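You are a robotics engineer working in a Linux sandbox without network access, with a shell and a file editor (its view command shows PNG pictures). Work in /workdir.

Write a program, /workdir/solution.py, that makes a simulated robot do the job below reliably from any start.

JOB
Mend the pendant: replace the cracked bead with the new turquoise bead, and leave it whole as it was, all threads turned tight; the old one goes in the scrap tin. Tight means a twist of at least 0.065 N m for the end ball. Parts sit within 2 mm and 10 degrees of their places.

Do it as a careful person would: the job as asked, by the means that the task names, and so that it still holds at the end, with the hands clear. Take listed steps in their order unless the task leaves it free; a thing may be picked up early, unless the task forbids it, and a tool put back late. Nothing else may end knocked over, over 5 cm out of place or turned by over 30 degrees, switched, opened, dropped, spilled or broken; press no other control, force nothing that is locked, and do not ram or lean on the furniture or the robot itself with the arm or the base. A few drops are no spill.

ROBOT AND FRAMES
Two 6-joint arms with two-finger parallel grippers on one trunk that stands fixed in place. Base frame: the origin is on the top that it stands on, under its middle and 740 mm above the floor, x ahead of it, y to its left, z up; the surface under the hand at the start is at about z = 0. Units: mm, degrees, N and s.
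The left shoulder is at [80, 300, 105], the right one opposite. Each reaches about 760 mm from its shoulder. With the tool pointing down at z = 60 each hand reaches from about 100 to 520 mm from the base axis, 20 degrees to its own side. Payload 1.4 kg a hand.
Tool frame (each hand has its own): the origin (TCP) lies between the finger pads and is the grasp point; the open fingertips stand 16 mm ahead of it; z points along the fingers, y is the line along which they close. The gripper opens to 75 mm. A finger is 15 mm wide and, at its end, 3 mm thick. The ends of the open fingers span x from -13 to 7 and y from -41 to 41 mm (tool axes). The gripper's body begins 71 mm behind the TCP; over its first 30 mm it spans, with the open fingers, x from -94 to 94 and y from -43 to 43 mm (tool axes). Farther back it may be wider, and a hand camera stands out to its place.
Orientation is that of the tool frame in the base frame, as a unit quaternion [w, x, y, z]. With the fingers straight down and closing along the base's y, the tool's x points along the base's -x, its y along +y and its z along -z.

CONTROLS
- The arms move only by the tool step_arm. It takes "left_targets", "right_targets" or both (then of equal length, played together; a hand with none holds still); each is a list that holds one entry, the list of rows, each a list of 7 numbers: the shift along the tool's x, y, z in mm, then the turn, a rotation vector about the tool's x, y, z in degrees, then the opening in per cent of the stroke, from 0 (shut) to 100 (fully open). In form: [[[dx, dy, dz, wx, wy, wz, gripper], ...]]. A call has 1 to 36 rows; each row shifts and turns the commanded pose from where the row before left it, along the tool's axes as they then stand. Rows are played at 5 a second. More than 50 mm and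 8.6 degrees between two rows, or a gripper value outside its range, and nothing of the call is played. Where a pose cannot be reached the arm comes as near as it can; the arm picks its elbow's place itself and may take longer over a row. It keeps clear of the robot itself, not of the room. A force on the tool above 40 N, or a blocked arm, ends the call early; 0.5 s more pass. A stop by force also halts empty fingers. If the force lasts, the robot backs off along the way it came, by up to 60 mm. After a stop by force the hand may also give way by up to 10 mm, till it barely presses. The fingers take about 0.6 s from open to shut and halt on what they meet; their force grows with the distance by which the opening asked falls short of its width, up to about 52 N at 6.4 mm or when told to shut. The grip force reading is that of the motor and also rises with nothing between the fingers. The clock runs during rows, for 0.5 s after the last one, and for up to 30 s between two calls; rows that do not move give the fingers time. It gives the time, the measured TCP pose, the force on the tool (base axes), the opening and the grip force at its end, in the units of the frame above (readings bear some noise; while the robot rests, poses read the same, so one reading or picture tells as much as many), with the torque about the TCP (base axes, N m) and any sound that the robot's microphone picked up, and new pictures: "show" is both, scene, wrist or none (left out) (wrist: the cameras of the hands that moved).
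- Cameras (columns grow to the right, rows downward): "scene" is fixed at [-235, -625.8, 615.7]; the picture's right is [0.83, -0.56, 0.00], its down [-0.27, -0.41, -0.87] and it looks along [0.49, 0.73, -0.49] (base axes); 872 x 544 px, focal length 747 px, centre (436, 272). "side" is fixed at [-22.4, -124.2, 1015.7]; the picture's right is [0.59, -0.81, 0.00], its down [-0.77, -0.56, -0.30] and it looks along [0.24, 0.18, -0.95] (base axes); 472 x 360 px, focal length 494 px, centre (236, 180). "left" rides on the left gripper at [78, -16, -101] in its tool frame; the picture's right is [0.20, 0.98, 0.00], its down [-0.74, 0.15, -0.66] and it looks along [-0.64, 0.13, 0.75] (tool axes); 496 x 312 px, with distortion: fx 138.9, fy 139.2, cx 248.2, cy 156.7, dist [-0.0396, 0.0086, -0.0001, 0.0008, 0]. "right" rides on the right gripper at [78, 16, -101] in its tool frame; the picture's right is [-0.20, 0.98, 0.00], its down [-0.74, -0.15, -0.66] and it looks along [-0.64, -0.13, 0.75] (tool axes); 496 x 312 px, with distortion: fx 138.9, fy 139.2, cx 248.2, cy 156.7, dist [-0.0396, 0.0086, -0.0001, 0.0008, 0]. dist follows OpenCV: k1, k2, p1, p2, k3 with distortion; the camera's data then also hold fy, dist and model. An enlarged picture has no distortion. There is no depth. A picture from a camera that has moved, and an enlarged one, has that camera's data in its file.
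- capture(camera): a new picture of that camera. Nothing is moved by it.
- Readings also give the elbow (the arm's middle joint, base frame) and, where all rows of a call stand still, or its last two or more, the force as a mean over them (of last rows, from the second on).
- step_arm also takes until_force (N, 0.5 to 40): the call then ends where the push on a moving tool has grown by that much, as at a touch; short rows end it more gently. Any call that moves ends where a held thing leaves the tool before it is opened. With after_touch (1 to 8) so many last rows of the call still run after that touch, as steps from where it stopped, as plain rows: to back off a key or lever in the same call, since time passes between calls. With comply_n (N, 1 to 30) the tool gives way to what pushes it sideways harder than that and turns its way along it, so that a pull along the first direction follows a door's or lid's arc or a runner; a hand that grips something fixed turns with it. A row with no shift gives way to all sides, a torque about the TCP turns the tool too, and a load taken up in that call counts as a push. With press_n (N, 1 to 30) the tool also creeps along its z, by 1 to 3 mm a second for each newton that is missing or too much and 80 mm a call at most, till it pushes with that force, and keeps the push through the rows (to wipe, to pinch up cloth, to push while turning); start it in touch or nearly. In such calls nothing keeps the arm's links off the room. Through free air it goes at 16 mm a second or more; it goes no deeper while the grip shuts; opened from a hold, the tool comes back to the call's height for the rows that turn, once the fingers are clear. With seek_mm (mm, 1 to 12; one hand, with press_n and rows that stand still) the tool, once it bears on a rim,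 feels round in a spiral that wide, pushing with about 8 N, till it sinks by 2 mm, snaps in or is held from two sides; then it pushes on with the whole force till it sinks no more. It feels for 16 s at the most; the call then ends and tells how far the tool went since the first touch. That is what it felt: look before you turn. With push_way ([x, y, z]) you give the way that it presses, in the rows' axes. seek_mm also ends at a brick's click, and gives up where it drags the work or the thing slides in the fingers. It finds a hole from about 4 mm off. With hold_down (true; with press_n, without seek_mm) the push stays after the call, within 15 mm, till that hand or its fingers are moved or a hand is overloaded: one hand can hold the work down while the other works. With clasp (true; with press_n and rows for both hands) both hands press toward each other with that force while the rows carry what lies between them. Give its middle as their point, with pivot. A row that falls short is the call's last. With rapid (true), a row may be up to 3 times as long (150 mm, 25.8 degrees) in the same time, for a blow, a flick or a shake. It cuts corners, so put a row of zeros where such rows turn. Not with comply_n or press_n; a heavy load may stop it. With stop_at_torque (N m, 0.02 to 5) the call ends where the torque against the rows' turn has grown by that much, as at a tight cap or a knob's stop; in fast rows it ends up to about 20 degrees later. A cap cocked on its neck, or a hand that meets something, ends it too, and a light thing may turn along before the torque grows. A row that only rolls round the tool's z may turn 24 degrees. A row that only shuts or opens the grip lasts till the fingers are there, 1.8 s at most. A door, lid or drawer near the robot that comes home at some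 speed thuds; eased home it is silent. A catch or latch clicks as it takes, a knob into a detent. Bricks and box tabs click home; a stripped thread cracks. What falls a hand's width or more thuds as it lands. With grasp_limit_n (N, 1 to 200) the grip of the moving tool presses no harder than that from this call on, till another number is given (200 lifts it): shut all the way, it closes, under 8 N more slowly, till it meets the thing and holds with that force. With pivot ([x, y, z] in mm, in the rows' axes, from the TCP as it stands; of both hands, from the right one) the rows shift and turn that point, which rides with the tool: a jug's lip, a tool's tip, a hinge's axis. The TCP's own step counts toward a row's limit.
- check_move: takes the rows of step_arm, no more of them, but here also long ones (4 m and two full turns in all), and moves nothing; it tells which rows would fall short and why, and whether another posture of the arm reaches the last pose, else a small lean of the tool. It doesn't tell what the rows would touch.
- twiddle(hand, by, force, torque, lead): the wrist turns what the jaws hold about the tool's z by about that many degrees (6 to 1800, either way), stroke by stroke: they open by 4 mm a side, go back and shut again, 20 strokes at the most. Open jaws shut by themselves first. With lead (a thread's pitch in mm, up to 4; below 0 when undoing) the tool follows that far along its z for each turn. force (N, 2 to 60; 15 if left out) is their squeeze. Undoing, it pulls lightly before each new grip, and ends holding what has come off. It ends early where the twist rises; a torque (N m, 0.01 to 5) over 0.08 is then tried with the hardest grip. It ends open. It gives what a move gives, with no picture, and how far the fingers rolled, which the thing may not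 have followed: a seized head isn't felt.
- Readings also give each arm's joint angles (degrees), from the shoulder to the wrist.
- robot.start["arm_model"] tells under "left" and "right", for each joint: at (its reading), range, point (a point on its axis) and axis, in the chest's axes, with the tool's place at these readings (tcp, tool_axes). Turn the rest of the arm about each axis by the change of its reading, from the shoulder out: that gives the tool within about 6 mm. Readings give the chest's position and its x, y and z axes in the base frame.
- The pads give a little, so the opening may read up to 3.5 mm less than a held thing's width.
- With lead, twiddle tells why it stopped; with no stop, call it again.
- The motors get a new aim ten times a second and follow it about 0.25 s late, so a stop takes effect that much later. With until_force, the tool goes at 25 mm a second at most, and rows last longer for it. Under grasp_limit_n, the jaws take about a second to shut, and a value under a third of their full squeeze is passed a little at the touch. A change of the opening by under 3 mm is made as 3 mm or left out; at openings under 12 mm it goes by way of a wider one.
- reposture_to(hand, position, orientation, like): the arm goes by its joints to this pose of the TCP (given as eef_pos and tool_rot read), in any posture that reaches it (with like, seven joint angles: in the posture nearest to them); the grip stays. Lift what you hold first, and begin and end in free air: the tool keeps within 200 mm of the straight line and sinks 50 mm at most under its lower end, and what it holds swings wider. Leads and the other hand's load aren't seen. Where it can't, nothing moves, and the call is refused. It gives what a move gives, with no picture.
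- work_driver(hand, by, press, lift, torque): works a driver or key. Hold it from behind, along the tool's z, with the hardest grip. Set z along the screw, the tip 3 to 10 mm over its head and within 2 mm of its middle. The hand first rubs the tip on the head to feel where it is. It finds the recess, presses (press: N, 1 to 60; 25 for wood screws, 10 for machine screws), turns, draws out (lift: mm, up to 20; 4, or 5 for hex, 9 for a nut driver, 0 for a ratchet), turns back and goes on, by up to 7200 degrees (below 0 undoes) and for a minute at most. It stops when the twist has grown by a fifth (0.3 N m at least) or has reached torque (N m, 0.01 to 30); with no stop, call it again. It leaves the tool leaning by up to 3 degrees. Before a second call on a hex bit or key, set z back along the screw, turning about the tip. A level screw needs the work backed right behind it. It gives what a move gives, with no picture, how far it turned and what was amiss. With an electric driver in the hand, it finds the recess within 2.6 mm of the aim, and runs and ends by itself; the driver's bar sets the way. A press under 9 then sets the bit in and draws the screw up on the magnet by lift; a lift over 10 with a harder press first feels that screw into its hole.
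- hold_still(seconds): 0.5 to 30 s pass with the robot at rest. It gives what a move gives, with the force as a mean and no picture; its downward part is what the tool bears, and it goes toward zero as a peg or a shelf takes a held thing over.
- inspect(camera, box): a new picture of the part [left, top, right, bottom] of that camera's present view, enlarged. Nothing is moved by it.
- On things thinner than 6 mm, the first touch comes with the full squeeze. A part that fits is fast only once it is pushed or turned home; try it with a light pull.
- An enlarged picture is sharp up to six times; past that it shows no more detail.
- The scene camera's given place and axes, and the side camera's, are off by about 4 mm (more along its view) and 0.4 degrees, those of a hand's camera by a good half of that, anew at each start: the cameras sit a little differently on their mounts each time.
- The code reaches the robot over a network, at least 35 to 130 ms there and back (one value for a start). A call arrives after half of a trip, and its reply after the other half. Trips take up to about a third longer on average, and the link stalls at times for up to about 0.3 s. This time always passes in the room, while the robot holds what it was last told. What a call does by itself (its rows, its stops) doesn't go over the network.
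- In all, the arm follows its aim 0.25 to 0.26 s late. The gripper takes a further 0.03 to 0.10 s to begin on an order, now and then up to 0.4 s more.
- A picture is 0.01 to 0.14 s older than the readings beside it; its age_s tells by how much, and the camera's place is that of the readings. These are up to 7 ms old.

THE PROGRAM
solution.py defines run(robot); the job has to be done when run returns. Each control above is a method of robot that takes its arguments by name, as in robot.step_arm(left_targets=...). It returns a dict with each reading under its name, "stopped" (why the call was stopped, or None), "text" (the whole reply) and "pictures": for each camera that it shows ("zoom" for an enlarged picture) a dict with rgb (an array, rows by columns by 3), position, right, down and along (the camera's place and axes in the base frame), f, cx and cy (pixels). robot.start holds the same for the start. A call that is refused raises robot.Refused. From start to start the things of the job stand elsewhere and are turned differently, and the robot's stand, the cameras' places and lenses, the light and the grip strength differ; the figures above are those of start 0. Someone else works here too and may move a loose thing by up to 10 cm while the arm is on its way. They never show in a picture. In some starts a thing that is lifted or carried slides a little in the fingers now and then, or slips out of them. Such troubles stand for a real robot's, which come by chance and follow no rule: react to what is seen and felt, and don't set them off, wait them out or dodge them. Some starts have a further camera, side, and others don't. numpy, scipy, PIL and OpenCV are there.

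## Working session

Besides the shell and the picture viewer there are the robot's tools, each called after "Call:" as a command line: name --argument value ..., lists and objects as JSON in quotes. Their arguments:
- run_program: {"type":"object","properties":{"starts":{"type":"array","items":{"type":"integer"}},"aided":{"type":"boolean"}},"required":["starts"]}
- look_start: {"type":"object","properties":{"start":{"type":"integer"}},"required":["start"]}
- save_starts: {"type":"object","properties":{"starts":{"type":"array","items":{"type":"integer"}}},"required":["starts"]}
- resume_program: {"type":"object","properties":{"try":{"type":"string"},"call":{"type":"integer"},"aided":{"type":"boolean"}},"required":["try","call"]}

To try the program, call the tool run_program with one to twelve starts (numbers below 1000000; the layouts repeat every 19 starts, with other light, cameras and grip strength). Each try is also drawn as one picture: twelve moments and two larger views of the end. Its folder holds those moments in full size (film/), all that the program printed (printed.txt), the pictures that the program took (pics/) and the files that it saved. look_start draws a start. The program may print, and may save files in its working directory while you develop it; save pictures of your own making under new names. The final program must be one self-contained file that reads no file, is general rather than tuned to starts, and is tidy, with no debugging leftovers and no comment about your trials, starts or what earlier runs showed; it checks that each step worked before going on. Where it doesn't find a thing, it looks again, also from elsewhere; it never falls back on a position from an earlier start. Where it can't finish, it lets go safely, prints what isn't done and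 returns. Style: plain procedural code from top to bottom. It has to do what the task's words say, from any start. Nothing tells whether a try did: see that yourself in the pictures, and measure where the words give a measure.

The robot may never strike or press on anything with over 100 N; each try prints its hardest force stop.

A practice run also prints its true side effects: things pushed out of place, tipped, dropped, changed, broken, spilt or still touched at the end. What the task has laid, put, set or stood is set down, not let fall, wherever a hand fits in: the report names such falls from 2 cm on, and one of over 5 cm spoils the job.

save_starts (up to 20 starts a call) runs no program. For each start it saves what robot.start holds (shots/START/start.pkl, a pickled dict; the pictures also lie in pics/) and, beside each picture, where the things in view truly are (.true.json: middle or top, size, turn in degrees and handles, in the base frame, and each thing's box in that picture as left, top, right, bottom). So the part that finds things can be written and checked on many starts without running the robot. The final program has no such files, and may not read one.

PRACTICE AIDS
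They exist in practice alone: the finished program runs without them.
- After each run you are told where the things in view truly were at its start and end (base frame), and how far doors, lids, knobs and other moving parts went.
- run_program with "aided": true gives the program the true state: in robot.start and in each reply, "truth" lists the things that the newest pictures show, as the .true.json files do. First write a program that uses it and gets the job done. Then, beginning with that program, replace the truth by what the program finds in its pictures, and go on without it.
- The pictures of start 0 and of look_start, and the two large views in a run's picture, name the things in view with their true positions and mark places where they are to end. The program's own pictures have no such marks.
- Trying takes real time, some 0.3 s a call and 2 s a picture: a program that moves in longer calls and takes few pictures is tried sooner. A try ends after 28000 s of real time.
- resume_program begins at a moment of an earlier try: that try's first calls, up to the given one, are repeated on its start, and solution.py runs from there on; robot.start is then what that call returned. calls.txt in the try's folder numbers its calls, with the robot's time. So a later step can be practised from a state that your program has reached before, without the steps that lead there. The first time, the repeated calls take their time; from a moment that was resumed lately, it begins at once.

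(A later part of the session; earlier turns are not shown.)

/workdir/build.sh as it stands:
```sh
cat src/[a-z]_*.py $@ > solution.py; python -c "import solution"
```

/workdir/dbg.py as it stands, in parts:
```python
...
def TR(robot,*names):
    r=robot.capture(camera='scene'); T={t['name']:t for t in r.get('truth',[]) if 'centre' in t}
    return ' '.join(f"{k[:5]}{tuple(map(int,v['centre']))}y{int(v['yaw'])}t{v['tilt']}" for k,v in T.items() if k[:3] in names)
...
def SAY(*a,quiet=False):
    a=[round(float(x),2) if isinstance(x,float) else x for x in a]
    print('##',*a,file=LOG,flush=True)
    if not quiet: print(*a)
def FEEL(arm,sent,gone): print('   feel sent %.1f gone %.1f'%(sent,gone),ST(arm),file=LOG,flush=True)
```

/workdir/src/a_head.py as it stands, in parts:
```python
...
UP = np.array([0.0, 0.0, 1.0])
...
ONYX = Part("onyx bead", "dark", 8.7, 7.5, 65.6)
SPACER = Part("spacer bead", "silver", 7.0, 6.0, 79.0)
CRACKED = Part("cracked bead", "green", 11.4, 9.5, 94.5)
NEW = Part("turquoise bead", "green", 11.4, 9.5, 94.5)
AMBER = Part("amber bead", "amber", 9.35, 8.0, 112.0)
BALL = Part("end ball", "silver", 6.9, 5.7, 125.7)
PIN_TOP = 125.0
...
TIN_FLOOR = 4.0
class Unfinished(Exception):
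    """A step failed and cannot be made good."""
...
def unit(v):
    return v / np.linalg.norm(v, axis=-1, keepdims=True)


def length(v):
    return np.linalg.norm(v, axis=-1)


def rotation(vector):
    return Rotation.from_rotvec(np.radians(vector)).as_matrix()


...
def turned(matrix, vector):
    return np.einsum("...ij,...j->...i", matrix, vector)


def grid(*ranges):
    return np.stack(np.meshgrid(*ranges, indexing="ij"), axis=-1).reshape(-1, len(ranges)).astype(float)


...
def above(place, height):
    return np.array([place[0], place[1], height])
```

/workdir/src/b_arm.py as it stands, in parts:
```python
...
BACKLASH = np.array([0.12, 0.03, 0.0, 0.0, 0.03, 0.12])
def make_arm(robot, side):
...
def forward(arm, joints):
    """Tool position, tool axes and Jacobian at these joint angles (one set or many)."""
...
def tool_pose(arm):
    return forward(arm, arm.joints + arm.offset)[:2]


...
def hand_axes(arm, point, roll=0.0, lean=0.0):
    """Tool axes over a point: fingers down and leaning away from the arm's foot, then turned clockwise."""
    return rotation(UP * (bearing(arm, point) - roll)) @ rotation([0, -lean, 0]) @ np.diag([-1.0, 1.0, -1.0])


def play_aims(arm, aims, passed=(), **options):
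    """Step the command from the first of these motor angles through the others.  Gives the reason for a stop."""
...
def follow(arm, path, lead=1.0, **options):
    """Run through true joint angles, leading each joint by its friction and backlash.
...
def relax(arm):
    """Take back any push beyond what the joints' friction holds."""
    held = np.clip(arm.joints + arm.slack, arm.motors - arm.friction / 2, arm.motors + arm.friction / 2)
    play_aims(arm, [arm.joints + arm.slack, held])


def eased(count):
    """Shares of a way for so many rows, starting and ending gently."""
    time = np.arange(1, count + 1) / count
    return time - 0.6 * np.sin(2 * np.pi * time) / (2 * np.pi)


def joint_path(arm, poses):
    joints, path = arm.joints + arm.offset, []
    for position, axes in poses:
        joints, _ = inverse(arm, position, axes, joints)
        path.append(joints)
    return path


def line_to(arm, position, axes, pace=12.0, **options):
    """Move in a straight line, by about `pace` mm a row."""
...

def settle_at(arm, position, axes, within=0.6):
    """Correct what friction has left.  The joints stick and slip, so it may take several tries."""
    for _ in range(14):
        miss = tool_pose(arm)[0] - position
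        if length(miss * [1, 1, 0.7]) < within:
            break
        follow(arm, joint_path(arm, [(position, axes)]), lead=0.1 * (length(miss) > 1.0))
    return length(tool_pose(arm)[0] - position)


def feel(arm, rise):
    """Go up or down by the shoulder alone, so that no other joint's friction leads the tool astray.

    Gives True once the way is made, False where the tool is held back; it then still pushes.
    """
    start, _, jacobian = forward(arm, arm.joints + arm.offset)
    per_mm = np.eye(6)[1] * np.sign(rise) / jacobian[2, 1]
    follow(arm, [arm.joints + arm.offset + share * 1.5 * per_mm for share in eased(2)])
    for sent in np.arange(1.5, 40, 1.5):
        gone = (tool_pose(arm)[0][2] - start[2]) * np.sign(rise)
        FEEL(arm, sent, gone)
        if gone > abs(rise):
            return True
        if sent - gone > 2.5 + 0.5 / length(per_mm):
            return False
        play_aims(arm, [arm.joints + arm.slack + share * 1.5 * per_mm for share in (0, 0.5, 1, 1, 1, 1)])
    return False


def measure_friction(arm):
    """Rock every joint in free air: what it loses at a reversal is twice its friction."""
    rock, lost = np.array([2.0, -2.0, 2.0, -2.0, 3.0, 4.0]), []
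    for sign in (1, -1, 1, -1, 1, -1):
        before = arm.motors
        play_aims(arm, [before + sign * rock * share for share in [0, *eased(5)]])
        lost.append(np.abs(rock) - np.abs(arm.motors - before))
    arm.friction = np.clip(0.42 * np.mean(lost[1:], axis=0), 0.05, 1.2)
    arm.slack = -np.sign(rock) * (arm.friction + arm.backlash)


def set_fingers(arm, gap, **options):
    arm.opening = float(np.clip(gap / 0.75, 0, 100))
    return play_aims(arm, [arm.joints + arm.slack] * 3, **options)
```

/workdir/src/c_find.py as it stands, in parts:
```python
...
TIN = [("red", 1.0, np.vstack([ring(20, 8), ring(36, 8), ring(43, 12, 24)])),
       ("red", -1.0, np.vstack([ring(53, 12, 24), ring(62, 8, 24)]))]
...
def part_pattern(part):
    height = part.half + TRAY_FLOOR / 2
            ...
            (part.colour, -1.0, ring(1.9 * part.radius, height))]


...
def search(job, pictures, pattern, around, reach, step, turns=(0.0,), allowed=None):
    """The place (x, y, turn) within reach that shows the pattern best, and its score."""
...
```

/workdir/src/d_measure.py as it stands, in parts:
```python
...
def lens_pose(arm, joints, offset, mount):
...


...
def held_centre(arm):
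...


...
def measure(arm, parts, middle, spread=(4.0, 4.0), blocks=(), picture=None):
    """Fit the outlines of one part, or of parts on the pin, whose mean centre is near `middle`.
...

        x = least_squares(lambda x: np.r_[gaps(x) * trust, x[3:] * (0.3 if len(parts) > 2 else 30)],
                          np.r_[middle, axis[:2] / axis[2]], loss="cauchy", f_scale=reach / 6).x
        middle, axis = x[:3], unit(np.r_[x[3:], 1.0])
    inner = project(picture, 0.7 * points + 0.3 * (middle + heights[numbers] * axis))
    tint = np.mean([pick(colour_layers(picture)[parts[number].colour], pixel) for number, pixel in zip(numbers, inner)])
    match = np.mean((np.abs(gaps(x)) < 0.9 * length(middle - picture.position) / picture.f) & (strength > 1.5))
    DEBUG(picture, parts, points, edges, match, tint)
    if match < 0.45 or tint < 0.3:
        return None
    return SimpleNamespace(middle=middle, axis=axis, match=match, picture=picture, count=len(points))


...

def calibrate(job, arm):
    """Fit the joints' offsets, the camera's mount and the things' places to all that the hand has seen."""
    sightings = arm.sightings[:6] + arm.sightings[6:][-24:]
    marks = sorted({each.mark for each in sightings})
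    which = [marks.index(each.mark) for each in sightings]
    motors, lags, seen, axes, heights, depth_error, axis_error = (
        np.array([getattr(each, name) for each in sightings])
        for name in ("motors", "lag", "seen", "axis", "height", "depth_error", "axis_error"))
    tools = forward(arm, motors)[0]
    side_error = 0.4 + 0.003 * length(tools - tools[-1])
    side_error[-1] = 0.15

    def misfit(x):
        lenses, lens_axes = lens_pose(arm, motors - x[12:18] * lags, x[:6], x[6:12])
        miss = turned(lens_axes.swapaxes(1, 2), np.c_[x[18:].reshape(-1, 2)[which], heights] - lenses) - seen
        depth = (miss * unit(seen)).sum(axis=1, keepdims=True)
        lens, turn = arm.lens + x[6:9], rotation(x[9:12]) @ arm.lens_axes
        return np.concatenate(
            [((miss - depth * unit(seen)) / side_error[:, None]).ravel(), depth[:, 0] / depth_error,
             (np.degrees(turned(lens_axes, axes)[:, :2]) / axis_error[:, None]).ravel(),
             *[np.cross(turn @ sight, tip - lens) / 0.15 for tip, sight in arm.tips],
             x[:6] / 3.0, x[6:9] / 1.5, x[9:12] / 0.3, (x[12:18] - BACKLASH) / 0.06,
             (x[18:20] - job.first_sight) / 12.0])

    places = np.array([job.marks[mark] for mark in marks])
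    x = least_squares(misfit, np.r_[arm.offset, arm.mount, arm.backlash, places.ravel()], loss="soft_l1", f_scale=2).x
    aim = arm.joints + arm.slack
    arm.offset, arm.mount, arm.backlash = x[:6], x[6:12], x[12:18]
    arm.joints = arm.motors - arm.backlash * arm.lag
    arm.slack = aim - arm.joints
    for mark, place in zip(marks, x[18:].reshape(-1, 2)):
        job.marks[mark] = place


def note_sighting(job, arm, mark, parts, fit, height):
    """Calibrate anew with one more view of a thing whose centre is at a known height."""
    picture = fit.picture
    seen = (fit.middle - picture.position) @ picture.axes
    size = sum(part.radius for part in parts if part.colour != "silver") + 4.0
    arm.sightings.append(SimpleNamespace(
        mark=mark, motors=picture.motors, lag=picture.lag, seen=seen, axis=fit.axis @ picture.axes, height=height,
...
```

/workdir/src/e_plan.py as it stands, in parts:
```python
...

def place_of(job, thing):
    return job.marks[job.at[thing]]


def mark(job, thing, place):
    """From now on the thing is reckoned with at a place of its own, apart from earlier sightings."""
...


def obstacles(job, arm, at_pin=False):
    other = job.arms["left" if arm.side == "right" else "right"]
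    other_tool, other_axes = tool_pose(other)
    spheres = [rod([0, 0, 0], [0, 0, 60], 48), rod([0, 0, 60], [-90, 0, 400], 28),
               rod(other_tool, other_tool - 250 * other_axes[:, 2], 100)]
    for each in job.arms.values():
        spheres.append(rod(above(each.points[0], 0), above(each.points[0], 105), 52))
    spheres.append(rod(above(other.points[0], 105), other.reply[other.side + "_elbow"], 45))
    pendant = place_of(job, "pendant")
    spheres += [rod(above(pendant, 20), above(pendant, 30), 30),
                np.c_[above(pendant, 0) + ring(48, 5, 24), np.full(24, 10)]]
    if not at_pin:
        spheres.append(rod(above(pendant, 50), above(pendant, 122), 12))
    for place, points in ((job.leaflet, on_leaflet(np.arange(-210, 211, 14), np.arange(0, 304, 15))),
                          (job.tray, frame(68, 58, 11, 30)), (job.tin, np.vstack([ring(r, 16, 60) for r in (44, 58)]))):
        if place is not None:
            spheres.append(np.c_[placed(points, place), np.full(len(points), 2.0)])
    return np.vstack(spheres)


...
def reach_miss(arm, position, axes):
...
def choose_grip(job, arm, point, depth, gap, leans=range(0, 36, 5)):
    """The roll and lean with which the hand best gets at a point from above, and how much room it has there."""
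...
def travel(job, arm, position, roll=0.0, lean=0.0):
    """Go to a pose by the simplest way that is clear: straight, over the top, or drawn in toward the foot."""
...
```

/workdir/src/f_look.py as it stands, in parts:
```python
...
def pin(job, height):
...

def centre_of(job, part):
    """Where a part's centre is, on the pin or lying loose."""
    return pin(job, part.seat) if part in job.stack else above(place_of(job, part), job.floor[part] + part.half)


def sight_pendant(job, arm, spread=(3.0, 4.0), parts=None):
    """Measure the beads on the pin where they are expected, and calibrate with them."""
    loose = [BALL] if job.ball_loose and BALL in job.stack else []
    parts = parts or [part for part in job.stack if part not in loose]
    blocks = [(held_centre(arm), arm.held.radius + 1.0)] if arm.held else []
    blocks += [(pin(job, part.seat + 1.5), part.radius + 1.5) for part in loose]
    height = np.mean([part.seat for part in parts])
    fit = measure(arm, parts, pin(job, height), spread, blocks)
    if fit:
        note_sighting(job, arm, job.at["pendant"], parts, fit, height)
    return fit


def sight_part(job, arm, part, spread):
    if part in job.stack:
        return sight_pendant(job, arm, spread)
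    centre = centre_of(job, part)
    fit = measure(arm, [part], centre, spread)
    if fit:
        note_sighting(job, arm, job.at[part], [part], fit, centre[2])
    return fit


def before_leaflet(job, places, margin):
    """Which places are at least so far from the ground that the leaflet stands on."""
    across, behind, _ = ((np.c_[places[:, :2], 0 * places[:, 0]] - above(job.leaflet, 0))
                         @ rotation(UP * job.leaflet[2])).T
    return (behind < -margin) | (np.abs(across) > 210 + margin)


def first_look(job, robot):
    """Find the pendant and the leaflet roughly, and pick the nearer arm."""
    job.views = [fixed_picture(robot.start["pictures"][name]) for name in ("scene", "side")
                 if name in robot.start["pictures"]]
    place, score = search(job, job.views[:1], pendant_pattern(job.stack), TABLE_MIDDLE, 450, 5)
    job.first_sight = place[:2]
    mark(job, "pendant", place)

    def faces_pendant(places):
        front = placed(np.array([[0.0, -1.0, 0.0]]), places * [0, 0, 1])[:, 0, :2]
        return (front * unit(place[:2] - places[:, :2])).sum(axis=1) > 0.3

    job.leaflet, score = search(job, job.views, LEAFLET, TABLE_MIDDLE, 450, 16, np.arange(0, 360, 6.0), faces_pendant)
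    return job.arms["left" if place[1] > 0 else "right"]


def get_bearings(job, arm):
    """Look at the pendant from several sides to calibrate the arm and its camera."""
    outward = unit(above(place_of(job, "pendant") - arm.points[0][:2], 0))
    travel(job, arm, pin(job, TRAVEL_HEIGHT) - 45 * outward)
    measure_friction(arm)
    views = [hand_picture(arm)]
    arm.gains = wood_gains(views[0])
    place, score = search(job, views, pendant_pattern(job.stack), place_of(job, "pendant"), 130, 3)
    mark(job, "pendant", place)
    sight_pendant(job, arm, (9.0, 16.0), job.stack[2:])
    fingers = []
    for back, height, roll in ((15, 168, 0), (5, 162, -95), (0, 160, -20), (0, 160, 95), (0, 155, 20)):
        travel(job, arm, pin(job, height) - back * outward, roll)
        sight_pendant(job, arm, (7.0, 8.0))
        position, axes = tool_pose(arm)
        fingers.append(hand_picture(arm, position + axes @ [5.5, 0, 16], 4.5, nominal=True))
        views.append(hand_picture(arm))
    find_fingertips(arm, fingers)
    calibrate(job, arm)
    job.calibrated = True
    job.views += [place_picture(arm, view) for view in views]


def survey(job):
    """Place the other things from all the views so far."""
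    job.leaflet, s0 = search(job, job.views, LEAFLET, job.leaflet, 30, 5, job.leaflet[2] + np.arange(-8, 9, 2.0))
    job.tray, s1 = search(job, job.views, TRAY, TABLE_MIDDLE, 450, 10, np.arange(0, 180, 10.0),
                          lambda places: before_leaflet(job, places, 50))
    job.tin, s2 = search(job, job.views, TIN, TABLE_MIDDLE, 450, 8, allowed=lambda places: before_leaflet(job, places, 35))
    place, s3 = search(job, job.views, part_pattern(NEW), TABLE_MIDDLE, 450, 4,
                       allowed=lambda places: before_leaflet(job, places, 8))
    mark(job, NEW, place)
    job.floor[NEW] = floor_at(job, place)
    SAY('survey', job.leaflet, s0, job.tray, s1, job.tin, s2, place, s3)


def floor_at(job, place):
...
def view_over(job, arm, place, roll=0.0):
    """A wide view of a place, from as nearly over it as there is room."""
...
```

```bash
cd /workdir && python - <<'EOF'
s=open('src/b_arm.py').read()
a=s.index('def settle_at'); b=s.index('def measure_friction')
s=s[:a]+'''def settle_at(arm, position, axes, within=0.6):
    """Correct what friction has left.  The joints stick and slip, so it may take many tries."""
    for tries in range(30):
        miss = tool_pose(arm)[0] - position
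        if length(miss * [1, 1, 0.6]) < within * (1 + tries / 20):
            break
        follow(arm, joint_path(arm, [(position, axes)]), lead=0.1 * (length(miss) > 1.0))
    return length(tool_pose(arm)[0] - position)


def feel(arm, rise):
    """Go up or down by the shoulder alone, so that no other joint's friction leads the tool astray.

    Gives True once the way is made, False where the tool is held back; it then still pushes.
    """
    start, _, jacobian = forward(arm, arm.joints + arm.offset)
    per_mm, least_lag = np.eye(6)[1] * np.sign(rise) / jacobian[2, 1], 0.0
    follow(arm, [arm.joints + arm.offset + share * 1.5 * per_mm for share in eased(2)])
    for sent in np.arange(1.5, abs(rise) + 20, 1.5):
        gone = (tool_pose(arm)[0][2] - start[2]) * np.sign(rise)
        least_lag = min(least_lag, sent - gone)
        FEEL(arm, sent, gone)
        if gone > abs(rise):
            return True
        if sent - gone - least_lag > 2.5 + 0.6 / length(per_mm):
            break
        play_aims(arm, [arm.joints + arm.slack + share * 1.5 * per_mm for share in (0, 0.5, 1)])
    return False


'''+s[b:]
open('src/b_arm.py','w').write(s)

s=open('src/d_measure.py').read()
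a=s.index('def calibrate')
s=s[:a]+'''def calibrate(job, arm):
    """Fit the joints' offsets, the camera's mount and the pendant's place to the sightings of it."""
    motors, lags, seen, axes, heights, depth_error, axis_error = (
        np.array([getattr(each, name) for each in arm.sightings])
        for name in ("motors", "lag", "seen", "axis", "height", "depth_error", "axis_error"))

    def misfit(x):
        lenses, lens_axes = lens_pose(arm, motors - x[12:18] * lags, x[:6], x[6:12])
        miss = turned(lens_axes.swapaxes(1, 2), above(x[18:], 0) + heights[:, None] * UP - lenses) - seen
        depth = (miss * unit(seen)).sum(axis=1, keepdims=True)
        lens, turn = arm.lens + x[6:9], rotation(x[9:12]) @ arm.lens_axes
        return np.concatenate(
            [(miss - depth * unit(seen)).ravel() / 0.4, depth[:, 0] / depth_error,
             (np.degrees(turned(lens_axes, axes)[:, :2]) / axis_error[:, None]).ravel(),
             *[np.cross(turn @ sight, tip - lens) / 0.15 for tip, sight in arm.tips],
             x[:6] / 3.0, x[6:9] / 1.5, x[9:12] / 0.3, (x[12:18] - BACKLASH) / 0.06,
             (x[18:] - job.first_sight) / 12.0])

    x = least_squares(misfit, np.r_[arm.offset, arm.mount, arm.backlash, job.pendant], loss="soft_l1", f_scale=2).x
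    aim = arm.joints + arm.slack
    arm.offset, arm.mount, arm.backlash, job.pendant = x[:6], x[6:12], x[12:18], x[18:]
    arm.joints = arm.motors - arm.backlash * arm.lag
    arm.slack = aim - arm.joints


def note_sighting(job, arm, parts, fit):
    """Calibrate anew with one more view of the beads on the pin."""
    picture = fit.picture
    seen = (fit.middle - picture.position) @ picture.axes
    size = sum(part.radius for part in parts if part.colour != "silver") + 4.0
    arm.sightings.append(SimpleNamespace(
        motors=picture.motors, lag=picture.lag, seen=seen, axis=fit.axis @ picture.axes,
        height=np.mean([part.seat for part in parts]), depth_error=0.8 + (length(seen) / 150) ** 2 * 200 / size ** 2,
        axis_error={3: 2.0, 4: 1.0, 5: 0.7}.get(len(parts), 1e3)))
    calibrate(job, arm)


def at_height(fit, height):
    """Where the line of sight to a fitted centre passes a known height."""
    sight = fit.middle - fit.picture.position
    return fit.picture.position + sight * (height - fit.picture.position[2]) / sight[2]


'''
s=s.replace("if match < 0.45 or tint < 0.3:","if match < 0.45 or (tint < 0.3 and parts != [BALL]):")
open('src/d_measure.py','w').write(s)

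s=open('src/e_plan.py').read()
a=s.index('def place_of'); b=s.index('def obstacles')
s=s[:a]+s[b:]
s=s.replace('''    pendant = place_of(job, "pendant")\n''','''    pendant = job.pendant\n''').replace('place_of(job, "pendant")','job.pendant')
open('src/e_plan.py','w').write(s)

s=open('src/f_look.py').read()
a=s.index('def centre_of'); b=s.index('def before_leaflet')
s=s[:a]+'''def centre_of(job, part):
    return pin(job, part.seat) if part in job.stack else job.lying[part]


def measure_stack(job, arm, parts, spread):
    blocks = [(held_centre(arm), arm.held.radius + 1.0)] if arm.held else []
    if BALL in job.stack and job.ball_loose:
        blocks.append((pin(job, BALL.seat + 1.5), BALL.radius + 1.5))
    return measure(arm, parts, pin(job, np.mean([part.seat for part in parts])), spread, blocks)


def sight_pendant(job, arm, spread=(3.0, 4.0)):
    """Measure the beads on the pin where they are expected, and correct the pendant's place."""
    parts = [part for part in job.stack if part is not BALL]
    fit = measure_stack(job, arm, parts, spread)
    if fit:
        job.pendant = at_height(fit, np.mean([part.seat for part in parts]))[:2]
    return fit


def sight_part(job, arm, part, spread):
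    if part in job.stack:
        return sight_pendant(job, arm, spread)
    fit = measure(arm, [part], job.lying[part], spread)
    if fit:
        job.lying[part] = at_height(fit, job.lying[part][2])
    return fit


'''+s[b:]
s=s.replace('''    job.first_sight = place[:2]
    mark(job, "pendant", place)
''','''    job.first_sight = job.pendant = place[:2]
''')
s=s.replace('place_of(job, "pendant")','job.pendant')
s=s.replace('''    mark(job, "pendant", place)
    sight_pendant(job, arm, (9.0, 16.0), job.stack[2:])
''','''    job.pendant = place[:2]
    note_sighting(job, arm, job.stack[2:], measure_stack(job, arm, job.stack[2:], (9.0, 16.0)))
''')
s=s.replace('''        sight_pendant(job, arm, (7.0, 8.0))
''','''        note_sighting(job, arm, job.stack, measure_stack(job, arm, job.stack, (7.0, 8.0)))
''')
s=s.replace('''    mark(job, NEW, place)
    job.floor[NEW] = floor_at(job, place)
''','''    job.lying[NEW] = above(place, floor_at(job, place) + NEW.half)
''')
open('src/f_look.py','w').write(s)
EOF
cat > src/g_act.py <<'EOF'
# ---------------------------------------------------------------- taking and placing parts

SQUEEZE = 25.0
FINGERTIP = np.array([[7.0, 0.0, 16.0], [-7.0, 0.0, 16.0]])


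def grip_depth(part):
    """How far ahead of the tool's origin a part's centre is held."""
    return 11.2 if part is BALL else 10.0


def open_round(arm, part):
    set_fingers(arm, 2 * part.radius + 14)
    arm.held = None


def close_on(arm, part, squeeze=SQUEEZE):
    set_fingers(arm, 0, grasp_limit_n=squeeze)
    return -4.5 < arm.gap - 2 * part.radius < 1.5


def lift(arm, rise, **options):
    position, axes = tool_pose(arm)
    return line_to(arm, position + UP * rise, axes, **options)


def note_hold(arm, part, centre, lean):
    """Measure where a part sits in the fingers, while its height is still known."""
    fit = measure(arm, [part], centre, (2.5, 0.0))
    position, axes = tool_pose(arm)
    arm.held, arm.hold, arm.lean = part, ((at_height(fit, centre[2]) if fit else centre) - position) @ axes, lean
    SAY('hold', part.name, arm.hold, 'expected', (centre - position) @ axes, 'size', fit and (fit.middle - position) @ axes, arm.gap)
    return fit


def take(job, arm, part):
    """Grip a part from above and lift it clear."""
    open_round(arm, part)
    centre = centre_of(job, part)
    roll, lean, room = choose_grip(job, arm, centre, grip_depth(part), arm.gap)
    axes = hand_axes(arm, centre, roll, lean)
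    behind = -grip_depth(part) * axes[:, 2]
    top = max(centre[2] + 25, PIN_TOP + 12) if part in job.stack else centre[2] + 32
    travel(job, arm, above(centre, top) + behind, roll, lean)
    for rise, spread in ((14.0, (9.0, 8.0)), (6.0, (3.0, 4.0))):
        if not sight_part(job, arm, part, spread):
            raise Unfinished("lost sight of " + part.name)
        line_to(arm, centre_of(job, part) + UP * rise + behind, axes, 4.0)
    if part not in job.stack:
        feel(arm, -25)
        relax(arm)
        position, tool_axes = tool_pose(arm)
        SAY('floor', (position + FINGERTIP @ tool_axes.T)[:, 2].min(), job.lying[part][2] - part.half)
        job.lying[part][2] = (position + FINGERTIP @ tool_axes.T)[:, 2].min() + part.half
        sight_part(job, arm, part, (4.0, 4.0))
    line_to(arm, centre_of(job, part) + behind, axes, 3.0)
    sight_part(job, arm, part, (2.0, 4.0))
    e = settle_at(arm, centre_of(job, part) + behind, axes, 0.7)
    SAY('take', part.name, roll, lean, round(room), 'e %.1f' % e, centre_of(job, part))
    if not close_on(arm, part):
        raise Unfinished("grip")
    note_hold(arm, part, centre_of(job, part), lean)
    if part in job.stack:
        job.stack.remove(part)
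        lift(arm, PIN_TOP + 12 + part.half - part.seat, pace=2.5)
    else:
        del job.lying[part]
        lift(arm, 30, pace=6.0)


def free_spot(job, arm):
    """A bare place on the table near the pendant, where the hand has room."""
    spheres = obstacles(job, arm)
    places = grid(np.arange(110, 520, 15), np.arange(-300, 301, 15), [0])
    others = np.vstack([spheres[spheres[:, 2] < 60, :2]] + [centre[:2] for centre in job.lying.values()])
    room = length(places[:, None, :2] - others).min(axis=1)
    reach = length(places[:, :2] - arm.points[0][:2])
    costs = length(places[:, :2] - job.pendant) - 3 * np.minimum(room, 55) + 0.5 * np.abs(reach - 300)
    allowed = (room > 30) & before_leaflet(job, places, 70) & (length(places[:, :2] - job.tray[:2]) > 80)
    for place in places[allowed][np.argsort(costs[allowed])]:
        if choose_grip(job, arm, above(place, 7), 11.0, 36.0, [arm.lean])[2] > 15:
            return place
    raise Unfinished("there is no free place on the table")


def put_down(job, arm, place, floor):
    part = arm.held
    centre = above(place, floor + part.half)
    roll, lean, room = choose_grip(job, arm, centre, arm.hold[2], 2 * part.radius + 14, [arm.lean])
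    axes = hand_axes(arm, centre, roll, lean)
    travel(job, arm, centre + UP * 35 - axes @ arm.hold, roll, lean)
    line_to(arm, centre + UP * 8 - axes @ arm.hold, axes, 5.0)
    free = feel(arm, -25)
    relax(arm)
    SAY('down', part.name, roll, lean, round(room), free, held_centre(arm) - centre)
    job.lying[part] = held_centre(arm)
    open_round(arm, part)
    lift(arm, 30, pace=6.0)


def hover_over_pin(job, arm, axes, gap, aside, within):
    """Bring the held part's hole over the pin's tip, so far above it."""
    target = pin(job, PIN_TOP + arm.held.half + gap) + axes @ (aside - arm.hold)
    line_to(arm, target, axes, 4.0)
    sight_pendant(job, arm)
    target = pin(job, PIN_TOP + arm.held.half + gap) + axes @ (aside - arm.hold)
    return settle_at(arm, target, axes, within)


def set_on_pin(job, arm, roll, depth):
    """Lower the held part until the pin is so deep in its hole."""
    part, axes = arm.held, hand_axes(arm, pin(job, 0), roll, arm.lean)
    travel(job, arm, pin(job, PIN_TOP + part.half + 18) - axes @ arm.hold, roll, arm.lean)
    if not sight_pendant(job, arm, (6.0, 8.0)):
        raise Unfinished("lost sight of pendant")
    for aside in ([0, 0, 0], [1, 0, 0], [-1, 0, 0], [0, 1, 0], [0, -1, 0], [2, 0, 0], [-2, 0, 0]):
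        e = hover_over_pin(job, arm, axes, 2.5, np.array(aside), 0.35)
        feel(arm, PIN_TOP + part.half - 6 - held_centre(arm)[2])
        SAY('pin', part.name, aside, 'e %.1f' % e, (held_centre(arm) - pin(job, PIN_TOP + part.half)))
        if held_centre(arm)[2] < PIN_TOP + part.half - depth:
            return
        relax(arm)
        lift(arm, 5, pace=3.0)
    raise Unfinished("pin")


def thread_bead(job, arm):
    part = arm.held
    roll = choose_grip(job, arm, pin(job, part.seat), arm.hold[2], 2 * part.radius + 14, [arm.lean])[0]
    set_on_pin(job, arm, roll, 4.0)
    axes = hand_axes(arm, pin(job, 0), roll, arm.lean)
    line_to(arm, above(held_centre(arm), part.seat + 3) - axes @ arm.hold, axes, 2.5)
    feel(arm, -10)
    relax(arm)
    SAY('seat', part.name, held_centre(arm) - pin(job, part.seat))
    job.stack.append(part)
    open_round(arm, part)
    lift(arm, PIN_TOP + 12 - part.seat, pace=5.0)


# ---------------------------------------------------------------- the thread

SWING = 100.0


def stroke(arm, centre, rolls, lean, rise=0.0, pace=4.5, **options):
    """Turn the hand about the pin, from one roll to another."""
    poses = []
    for share in eased(int(abs(rolls[1] - rolls[0]) / pace) + 2):
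        axes = hand_axes(arm, centre, rolls[0] + share * (rolls[1] - rolls[0]), lean)
        poses.append((centre + UP * rise * share - grip_depth(BALL) * axes[:, 2], axes))
    return follow(arm, joint_path(arm, poses), **options)


def stroke_lean(job, arm):
    """The least lean with which the wrist can swing both ways over the pin."""
    def cost(lean):
        return lean + 3 * max(reach_miss(arm, pin(job, 139), hand_axes(arm, pin(job, 0), roll, lean))
                              for roll in np.linspace(-SWING, SWING, 9))
    return min(np.arange(0.0, 11.0, 2.0), key=cost)


def grip_ball(job, arm, height, roll, lean, squeeze=SQUEEZE):
    """Take hold of the ball on its thread; the open fingers are round it already."""
    axes = hand_axes(arm, pin(job, 0), roll, lean)
    if not sight_pendant(job, arm):
        raise Unfinished("lost sight of pendant")
    fit = measure(arm, [BALL], pin(job, height), (2.5, 0.0))
    seen = fit and (at_height(fit, height) - pin(job, height)) @ axes
    target = pin(job, height) - grip_depth(BALL) * axes[:, 2]
    line_to(arm, target, axes, 3.0)
    e = settle_at(arm, target, axes, 0.7)
    if not close_on(arm, BALL, squeeze):
        raise Unfinished("grip")
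    SAY('grip', 'e %.1f' % e, tool_pose(arm)[0] - target, arm.gap, 'h', height, 'seen', seen, quiet=True)


def unscrew_ball(job, arm):
    lean = stroke_lean(job, arm)
    open_round(arm, BALL)
    axes = hand_axes(arm, pin(job, 0), SWING, lean)
    travel(job, arm, pin(job, BALL.seat + 14) - grip_depth(BALL) * axes[:, 2], SWING, lean)
    job.ball_loose = True
    for count in range(16):
        height = BALL.seat + min(0.25 * count, 2.0)
        grip_ball(job, arm, height, SWING, lean)
        depth = tool_pose(arm)[0][2] - height
        stroke(arm, pin(job, height), (SWING, -SWING), lean, 0.6)
        position, axes = tool_pose(arm)
        free = feel(arm, 5)
        SAY('stroke', count, position - pin(job, height + 11.2), free, tool_pose(arm)[0] - position, TR(arm.robot, 'end', 'pen'), quiet=not free)
        if free:
            job.stack.remove(BALL)
            lift(arm, 12, pace=4.0)
            position, axes = tool_pose(arm)
            note_hold(arm, BALL, position + axes[:, 2] * depth, lean)
            return
        relax(arm)
        stroke(arm, pin(job, height + 0.3), (-SWING, 12 - SWING), lean)
        open_round(arm, BALL)
        stroke(arm, pin(job, height + 2.5), (12 - SWING, SWING), lean)
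    raise Unfinished("the end ball doesn't come off")


EOF
cat > exp.py <<'EOF'
def TQ(arm):
    r=arm.robot.hold_still(seconds=2); return r[arm.side+'_torque'][2]
def run(robot):
    job=SimpleNamespace(arms={s:make_arm(robot,s) for s in ('left','right')},leaflet=None,tray=None,tin=None,lying={},calibrated=False,stack=[ONYX,SPACER,CRACKED,AMBER,BALL],ball_loose=False)
    arm=first_look(job,robot); get_bearings(job,arm); survey(job)
    SAY(arm.offset,arm.mount,arm.friction,quiet=True)
    unscrew_ball(job,arm)
    put_down(job,arm,free_spot(job,arm),0.0); SAY(TR(robot,'end','pen'))
    take(job,arm,AMBER)
    put_down(job,arm,free_spot(job,arm),0.0); SAY(TR(robot,'amb','pen'))
    take(job,arm,CRACKED)
    job.tin,s=search(job,[view_over(job,arm,job.tin)],TIN,job.tin,130,4); SAY('tin',job.tin,s)
    put_down(job,arm,job.tin,TIN_FLOOR); SAY(TR(robot,'cra','pen'))
    v=view_over(job,arm,job.lying[NEW])
    p,s=search(job,[v],part_pattern(NEW),job.lying[NEW],130,3,allowed=lambda places: before_leaflet(job, places, 8)); SAY('new',p,s); job.lying[NEW][:2]=p[:2]
    take(job,arm,NEW)
    thread_bead(job,arm); SAY(TR(robot,'tur','pen'))
    take(job,arm,AMBER)
    thread_bead(job,arm); SAY(TR(robot,'amb','pen'))
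    take(job,arm,BALL); lean=arm.lean
    set_on_pin(job,arm,-SWING,1.0); SAY(TR(robot,'end','pen'))
    job.stack.append(BALL)
    for k in range(11):
        h=max(128.0-0.27*k,BALL.seat)
        if k: grip_ball(job,arm,h,-SWING,lean)
        c=tool_pose(arm)[0]; c=pin(job,c[2]-11.2)
        s=stroke(arm,c,(-SWING,SWING),lean,-2.5 if k==0 else -1.0,stop_at_torque=0.09); t=TQ(arm); j=arm.motors[5]; z=tool_pose(arm)[0][2]; sl=arm.slack[5]
        free=feel(arm,5) if k==0 else None
        SAY('screw',k,s,'Tz',t,'j6',j,sl,'z',z,free,arm.gap,TR(robot,'end','pen'))
        if free or s: break
        relax(arm); open_round(arm,BALL); stroke(arm,pin(job,h+2),(SWING,-SWING),lean)
    relax(arm); open_round(arm,BALL); lift(arm,40)
EOF
sh build.sh dbg.py exp.py
```

```text
(no output)
```

Call:
run_program --starts '[2]' --aided true

```text
start 2: the program crashed; ended at 438 s after 252 calls; force stops 0; side effects: none; picture: runs/019_start2/film.png
truly, at the start (base frame, mm): pendant clamp middle [144.0, 61.0, 63.0], turned -111.0 degrees; onyx bead middle [144.0, 61.0, 66.0], turned -111.0 degrees; spacer bead middle [144.0, 61.0, 79.0], turned -111.0 degrees; turquoise bead middle [242.0, 165.0, 16.0], turned -121.0 degrees; amber bead middle [144.0, 61.0, 112.0], turned -111.0 degrees; end ball middle [144.0, 61.0, 126.0], turned -111.0 degrees; cracked bead middle [144.0, 61.0, 94.0], turned -111.0 degrees; scrap tin top [283.0, -64.0, 4.0], turned -179.0 degrees; bead tray middle [270.0, 190.0, 7.0], turned -90.0 degrees; scrap tin middle [283.0, -64.0, 9.0], turned -179.0 degrees; leaflet middle [513.0, -74.0, 133.0], turned -106.0 degrees
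truly, at the end (base frame, mm): pendant clamp middle [144.0, 61.0, 63.0], turned -111.0 degrees; onyx bead middle [144.0, 61.0, 66.0], turned -111.0 degrees; spacer bead middle [144.0, 61.0, 79.0], turned -111.0 degrees; turquoise bead middle [295.0, 182.0, 16.0], turned -121.0 degrees; amber bead middle [114.0, -30.0, 8.0], turned -107.0 degrees; end ball middle [248.0, 56.0, 6.0], turned 180.0 degrees; cracked bead middle [284.0, -61.0, 14.0], turned -96.0 degrees; scrap tin top [283.0, -63.0, 4.0], turned -179.0 degrees; bead tray middle [270.0, 190.0, 7.0], turned -90.0 degrees; scrap tin middle [283.0, -63.0, 9.0], turned -179.0 degrees; leaflet middle [513.0, -74.0, 133.0], turned -106.0 degrees
survey [421.38 -42.25 256.5 ] 2.99 [258.75 197.5   91.25] 0.29 [285. -58.   0.] 0.76 [238.5 171.    0. ] 0.9
stroke 7 [-0.1   0.9  -0.19] True [-0.68  1.54  5.04] penda(144, 61, 63)y-111t0 end b(143, 63, 134)y-83t2
hold end ball [ 0.78 -0.02 10.49] expected [-0.   -0.   10.49] size [-1.83  0.49 14.17] 12.2
down end ball 15.0 0.0 17 False [-1.75  4.14 -3.76]
penda(144, 61, 63)y-111t0 end b(248, 56, 6)y180t0
take amber bead 0.0 0 46 e 0.5 [140.36  63.96 112.  ]
hold amber bead [-0.7  -0.02  9.57] expected [-0.01 -0.33  9.57] size [-1.52  0.14 10.7 ] 17.5
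down amber bead -15.0 0 18 False [-0.17  2.54 -1.26]
penda(144, 61, 63)y-111t0 amber(114, -30, 8)y-107t0
take cracked bead 0.0 0 28 e 0.4 [140.15  64.7   94.5 ]
hold cracked bead [-0.43 -0.19  9.67] expected [-0.37 -0.23  9.67] size [-2.2   0.15 12.11] 21.1
tin [284.5 -57.5   0. ] 0.73
down cracked bead 0.0 0 -1 False [-2.43  4.6  -5.07]
penda(144, 61, 63)y-111t0 crack(284, -61, 14)y-96t0
new [237.12 173.38   0.  ] 0.84
Traceback (most recent call last):
  File "solution.py", line 1085, in run
    take(job,arm,NEW)
    ~~~~^^^^^^^^^^^^^
  File "solution.py", line 886, in take
    raise Unfinished("lost sight of " + part.name)
<run_path>.Unfinished: lost sight of turquoise bead
```

```bash
cd /workdir && python - <<'EOF'
s=open('exp.py').read()
a=s.index("    take(job,arm,AMBER)\n    put_down"); b=s.index("    take(job,arm,BALL)")
open('exp_full.py','w').write(s)
open('exp.py','w').write(s[:a]+s[b:])
s=open('src/b_arm.py').read()
s=s.replace("def feel(arm, rise):","def feel(arm, rise, firmness=2.5):").replace("least_lag > 2.5 + 0.6","least_lag > firmness + 0.6")
open('src/b_arm.py','w').write(s)
s=open('src/g_act.py').read()
s=s.replace("feel(arm, -25)","feel(arm, -25, 6.0)")
open('src/g_act.py','w').write(s)
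EOF
sh build.sh dbg.py exp.py
```

```text
(no output)
```

Call:
run_program --starts '[2,5]' --aided true

```text
start 2: the program ran to its end; ended at 641 s after 345 calls; force stops 0; side effects: none; picture: runs/020_start2/film.png
truly, at the start (base frame, mm): pendant clamp middle [144.0, 61.0, 63.0], turned -111.0 degrees; onyx bead middle [144.0, 61.0, 66.0], turned -111.0 degrees; spacer bead middle [144.0, 61.0, 79.0], turned -111.0 degrees; turquoise bead middle [242.0, 165.0, 16.0], turned -121.0 degrees; amber bead middle [144.0, 61.0, 112.0], turned -111.0 degrees; end ball middle [144.0, 61.0, 126.0], turned -111.0 degrees; cracked bead middle [144.0, 61.0, 94.0], turned -111.0 degrees; scrap tin top [283.0, -64.0, 4.0], turned -179.0 degrees; bead tray middle [270.0, 190.0, 7.0], turned -90.0 degrees; scrap tin middle [283.0, -64.0, 9.0], turned -179.0 degrees; leaflet middle [513.0, -74.0, 133.0], turned -106.0 degrees
truly, at the end (base frame, mm): pendant clamp middle [144.0, 61.0, 63.0], turned -111.0 degrees; onyx bead middle [144.0, 61.0, 65.0], turned -112.0 degrees; spacer bead middle [144.0, 61.0, 79.0], turned -112.0 degrees; turquoise bead middle [242.0, 165.0, 16.0], turned -121.0 degrees; amber bead middle [144.0, 61.0, 112.0], turned -114.0 degrees; end ball middle [144.0, 61.0, 126.0], turned -125.0 degrees; cracked bead middle [144.0, 61.0, 94.0], turned -113.0 degrees; scrap tin top [283.0, -64.0, 4.0], turned -179.0 degrees; bead tray middle [270.0, 190.0, 7.0], turned -90.0 degrees; scrap tin middle [283.0, -64.0, 9.0], turned -179.0 degrees; leaflet middle [513.0, -74.0, 133.0], turned -106.0 degrees
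survey [421.38 -42.88 257.25] 3.01 [260.   196.25  91.25] 0.33 [284. -60.   0.] 0.78 [239.  170.5   0. ] 0.91
stroke 7 [0.33 0.63 1.3 ] True [-1.03  2.26  5.41] penda(144, 62, 63)y-111t0 end b(142, 63, 136)y-84t2
hold end ball [ 1.46 -0.01 11.27] expected [-0.   -0.   11.26] size [-4.18  1.1  19.34] 12.2
down end ball 15.0 0.0 17 False [-2.68  4.05 -3.88]
penda(144, 62, 63)y-111t0 end b(247, 56, 6)y179t0
floor -5.61 -3.88
take end ball 0.0 0 14 e 1.0 [242.38  63.16   0.09]
hold end ball [-5.02  0.32 10.73] expected [-5.57 -0.42 10.72] size [-3.54  0.04  8.79] 13.0
pin end ball [0, 0, 0] e 0.4 [ 0.48  0.01 -5.84]
penda(144, 62, 63)y-111t0 end b(144, 61, 128)y-98t0
screw 0 None Tz 0.02 j6 -87.4 -0.4 z 135.09 False 12.4 penda(144, 61, 63)y-111t0 end b(144, 61, 128)y74t0
screw 1 None Tz -0.02 j6 -86.99 -0.82 z 141.15 None 13.0 penda(144, 61, 63)y-111t0 end b(144, 61, 127)y-124t0
screw 2 None Tz 0.05 j6 -87.09 -0.72 z 137.78 None 12.2 penda(144, 61, 63)y-111t0 end b(144, 61, 127)y31t0
screw 3 None Tz 0.01 j6 -87.29 -0.52 z 137.65 None 12.8 penda(144, 61, 63)y-111t0 end b(144, 61, 127)y-165t0
screw 4 None Tz 0.04 j6 -87.21 -0.61 z 138.45 None 12.2 penda(144, 61, 63)y-111t0 end b(144, 61, 127)y-11t0
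screw 5 None Tz 0.04 j6 -87.21 -0.6 z 138.58 None 12.8 penda(144, 61, 63)y-111t0 end b(144, 61, 126)y152t0
screw 6 None Tz 0.01 j6 -87.02 -0.79 z 138.19 None 12.6 penda(144, 61, 63)y-111t0 end b(144, 61, 126)y-52t0
screw 7 stopped in row 22 (left hand): the torque grew by the amount asked; the commanded pose is now the measured one Tz -0.02 j6 16.51 -0.13 z 136.53 None 12.2 penda(144, 61, 63)y-111t0 end b(144, 61, 126)y-125t0

start 5: the program ran to its end; ended at 646 s after 347 calls; force stops 0; side effects: none; picture: runs/020_start5/film.png
truly, at the start (base frame, mm): pendant clamp middle [151.0, 97.0, 63.0], turned -101.0 degrees; onyx bead middle [151.0, 97.0, 66.0], turned -101.0 degrees; spacer bead middle [151.0, 97.0, 79.0], turned -101.0 degrees; turquoise bead middle [211.0, 240.0, 16.0], turned -111.0 degrees; amber bead middle [151.0, 97.0, 112.0], turned -101.0 degrees; end ball middle [151.0, 97.0, 126.0], turned -101.0 degrees; cracked bead middle [151.0, 97.0, 94.0], turned -101.0 degrees; scrap tin top [174.0, -64.0, 4.0], turned -107.0 degrees; leaflet middle [404.0, 185.0, 133.0], turned -90.0 degrees; bead tray middle [206.0, 252.0, 7.0], turned -83.0 degrees; scrap tin middle [174.0, -64.0, 9.0], turned -107.0 degrees
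truly, at the end (base frame, mm): pendant clamp middle [151.0, 97.0, 63.0], turned -101.0 degrees; onyx bead middle [151.0, 97.0, 65.0], turned -101.0 degrees; spacer bead middle [151.0, 97.0, 79.0], turned -102.0 degrees; turquoise bead middle [211.0, 240.0, 16.0], turned -111.0 degrees; amber bead middle [151.0, 97.0, 112.0], turned -103.0 degrees; end ball middle [151.0, 97.0, 126.0], turned -109.0 degrees; cracked bead middle [151.0, 97.0, 94.0], turned -102.0 degrees; scrap tin top [174.0, -64.0, 4.0], turned -107.0 degrees; scrap tin middle [174.0, -64.0, 9.0], turned -107.0 degrees; bead tray middle [206.0, 252.0, 7.0], turned -83.0 degrees; leaflet middle [404.0, 185.0, 133.0], turned -90.0 degrees
survey [309.5  182.88 270.5 ] 3.2 [208.75 253.75  96.25] 0.67 [180. -61.   0.] 0.7 [214.5 243.    0. ] 0.88
stroke 7 [-0.16  0.28  1.28] True [-1.4   1.82  5.17] penda(151, 97, 63)y-101t0 end b(150, 99, 135)y-75t2
hold end ball [ 0.53 -0.01 11.08] expected [ 0.    0.   11.08] size [ 1.08 -0.12 10.3 ] 12.2
down end ball 75.0 0.0 16 False [-2.34  3.87  0.31]
penda(151, 97, 63)y-101t0 end b(272, -118, 6)y111t0
floor -2.49 0.31
take end ball 75.0 0 15 e 1.0 [ 271.97 -118.41    3.21]
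hold end ball [ 0.46  0.33 10.92] expected [ 0.51  0.62 10.91] size [ 2.44 -0.06  8.1 ] 12.2
pin end ball [0, 0, 0] e 0.5 [ 1.55  0.49 -5.45]
penda(151, 97, 63)y-101t0 end b(151, 97, 128)y-77t0
screw 0 None Tz 0.05 j6 -88.01 -0.18 z 135.7 False 12.2 penda(151, 97, 63)y-101t0 end b(151, 97, 128)y83t0
screw 1 None Tz 0.01 j6 -87.41 -0.81 z 139.26 None 12.9 penda(151, 97, 63)y-101t0 end b(151, 97, 127)y-115t0
screw 2 None Tz -0.01 j6 -87.67 -0.54 z 140.06 None 12.4 penda(151, 97, 63)y-101t0 end b(151, 97, 127)y40t0
screw 3 None Tz 0.03 j6 -87.69 -0.52 z 138.09 None 12.7 penda(151, 97, 63)y-101t0 end b(151, 97, 127)y-153t0
screw 4 None Tz -0.03 j6 -88.0 -0.2 z 138.84 None 12.7 penda(151, 97, 63)y-101t0 end b(151, 97, 127)y3t0
screw 5 None Tz -0.01 j6 -87.48 -0.73 z 138.08 None 12.2 penda(151, 97, 63)y-101t0 end b(151, 97, 126)y171t0
screw 6 None Tz -0.02 j6 -87.5 -0.71 z 136.9 None 12.9 penda(151, 97, 63)y-101t0 end b(151, 97, 126)y-27t0
screw 7 stopped in row 21 (left hand): the torque grew by the amount asked; the commanded pose is now the measured one Tz 0.01 j6 18.01 -0.12 z 137.49 None 12.4 penda(151, 97, 63)y-101t0 end b(151, 97, 126)y-109t0
```

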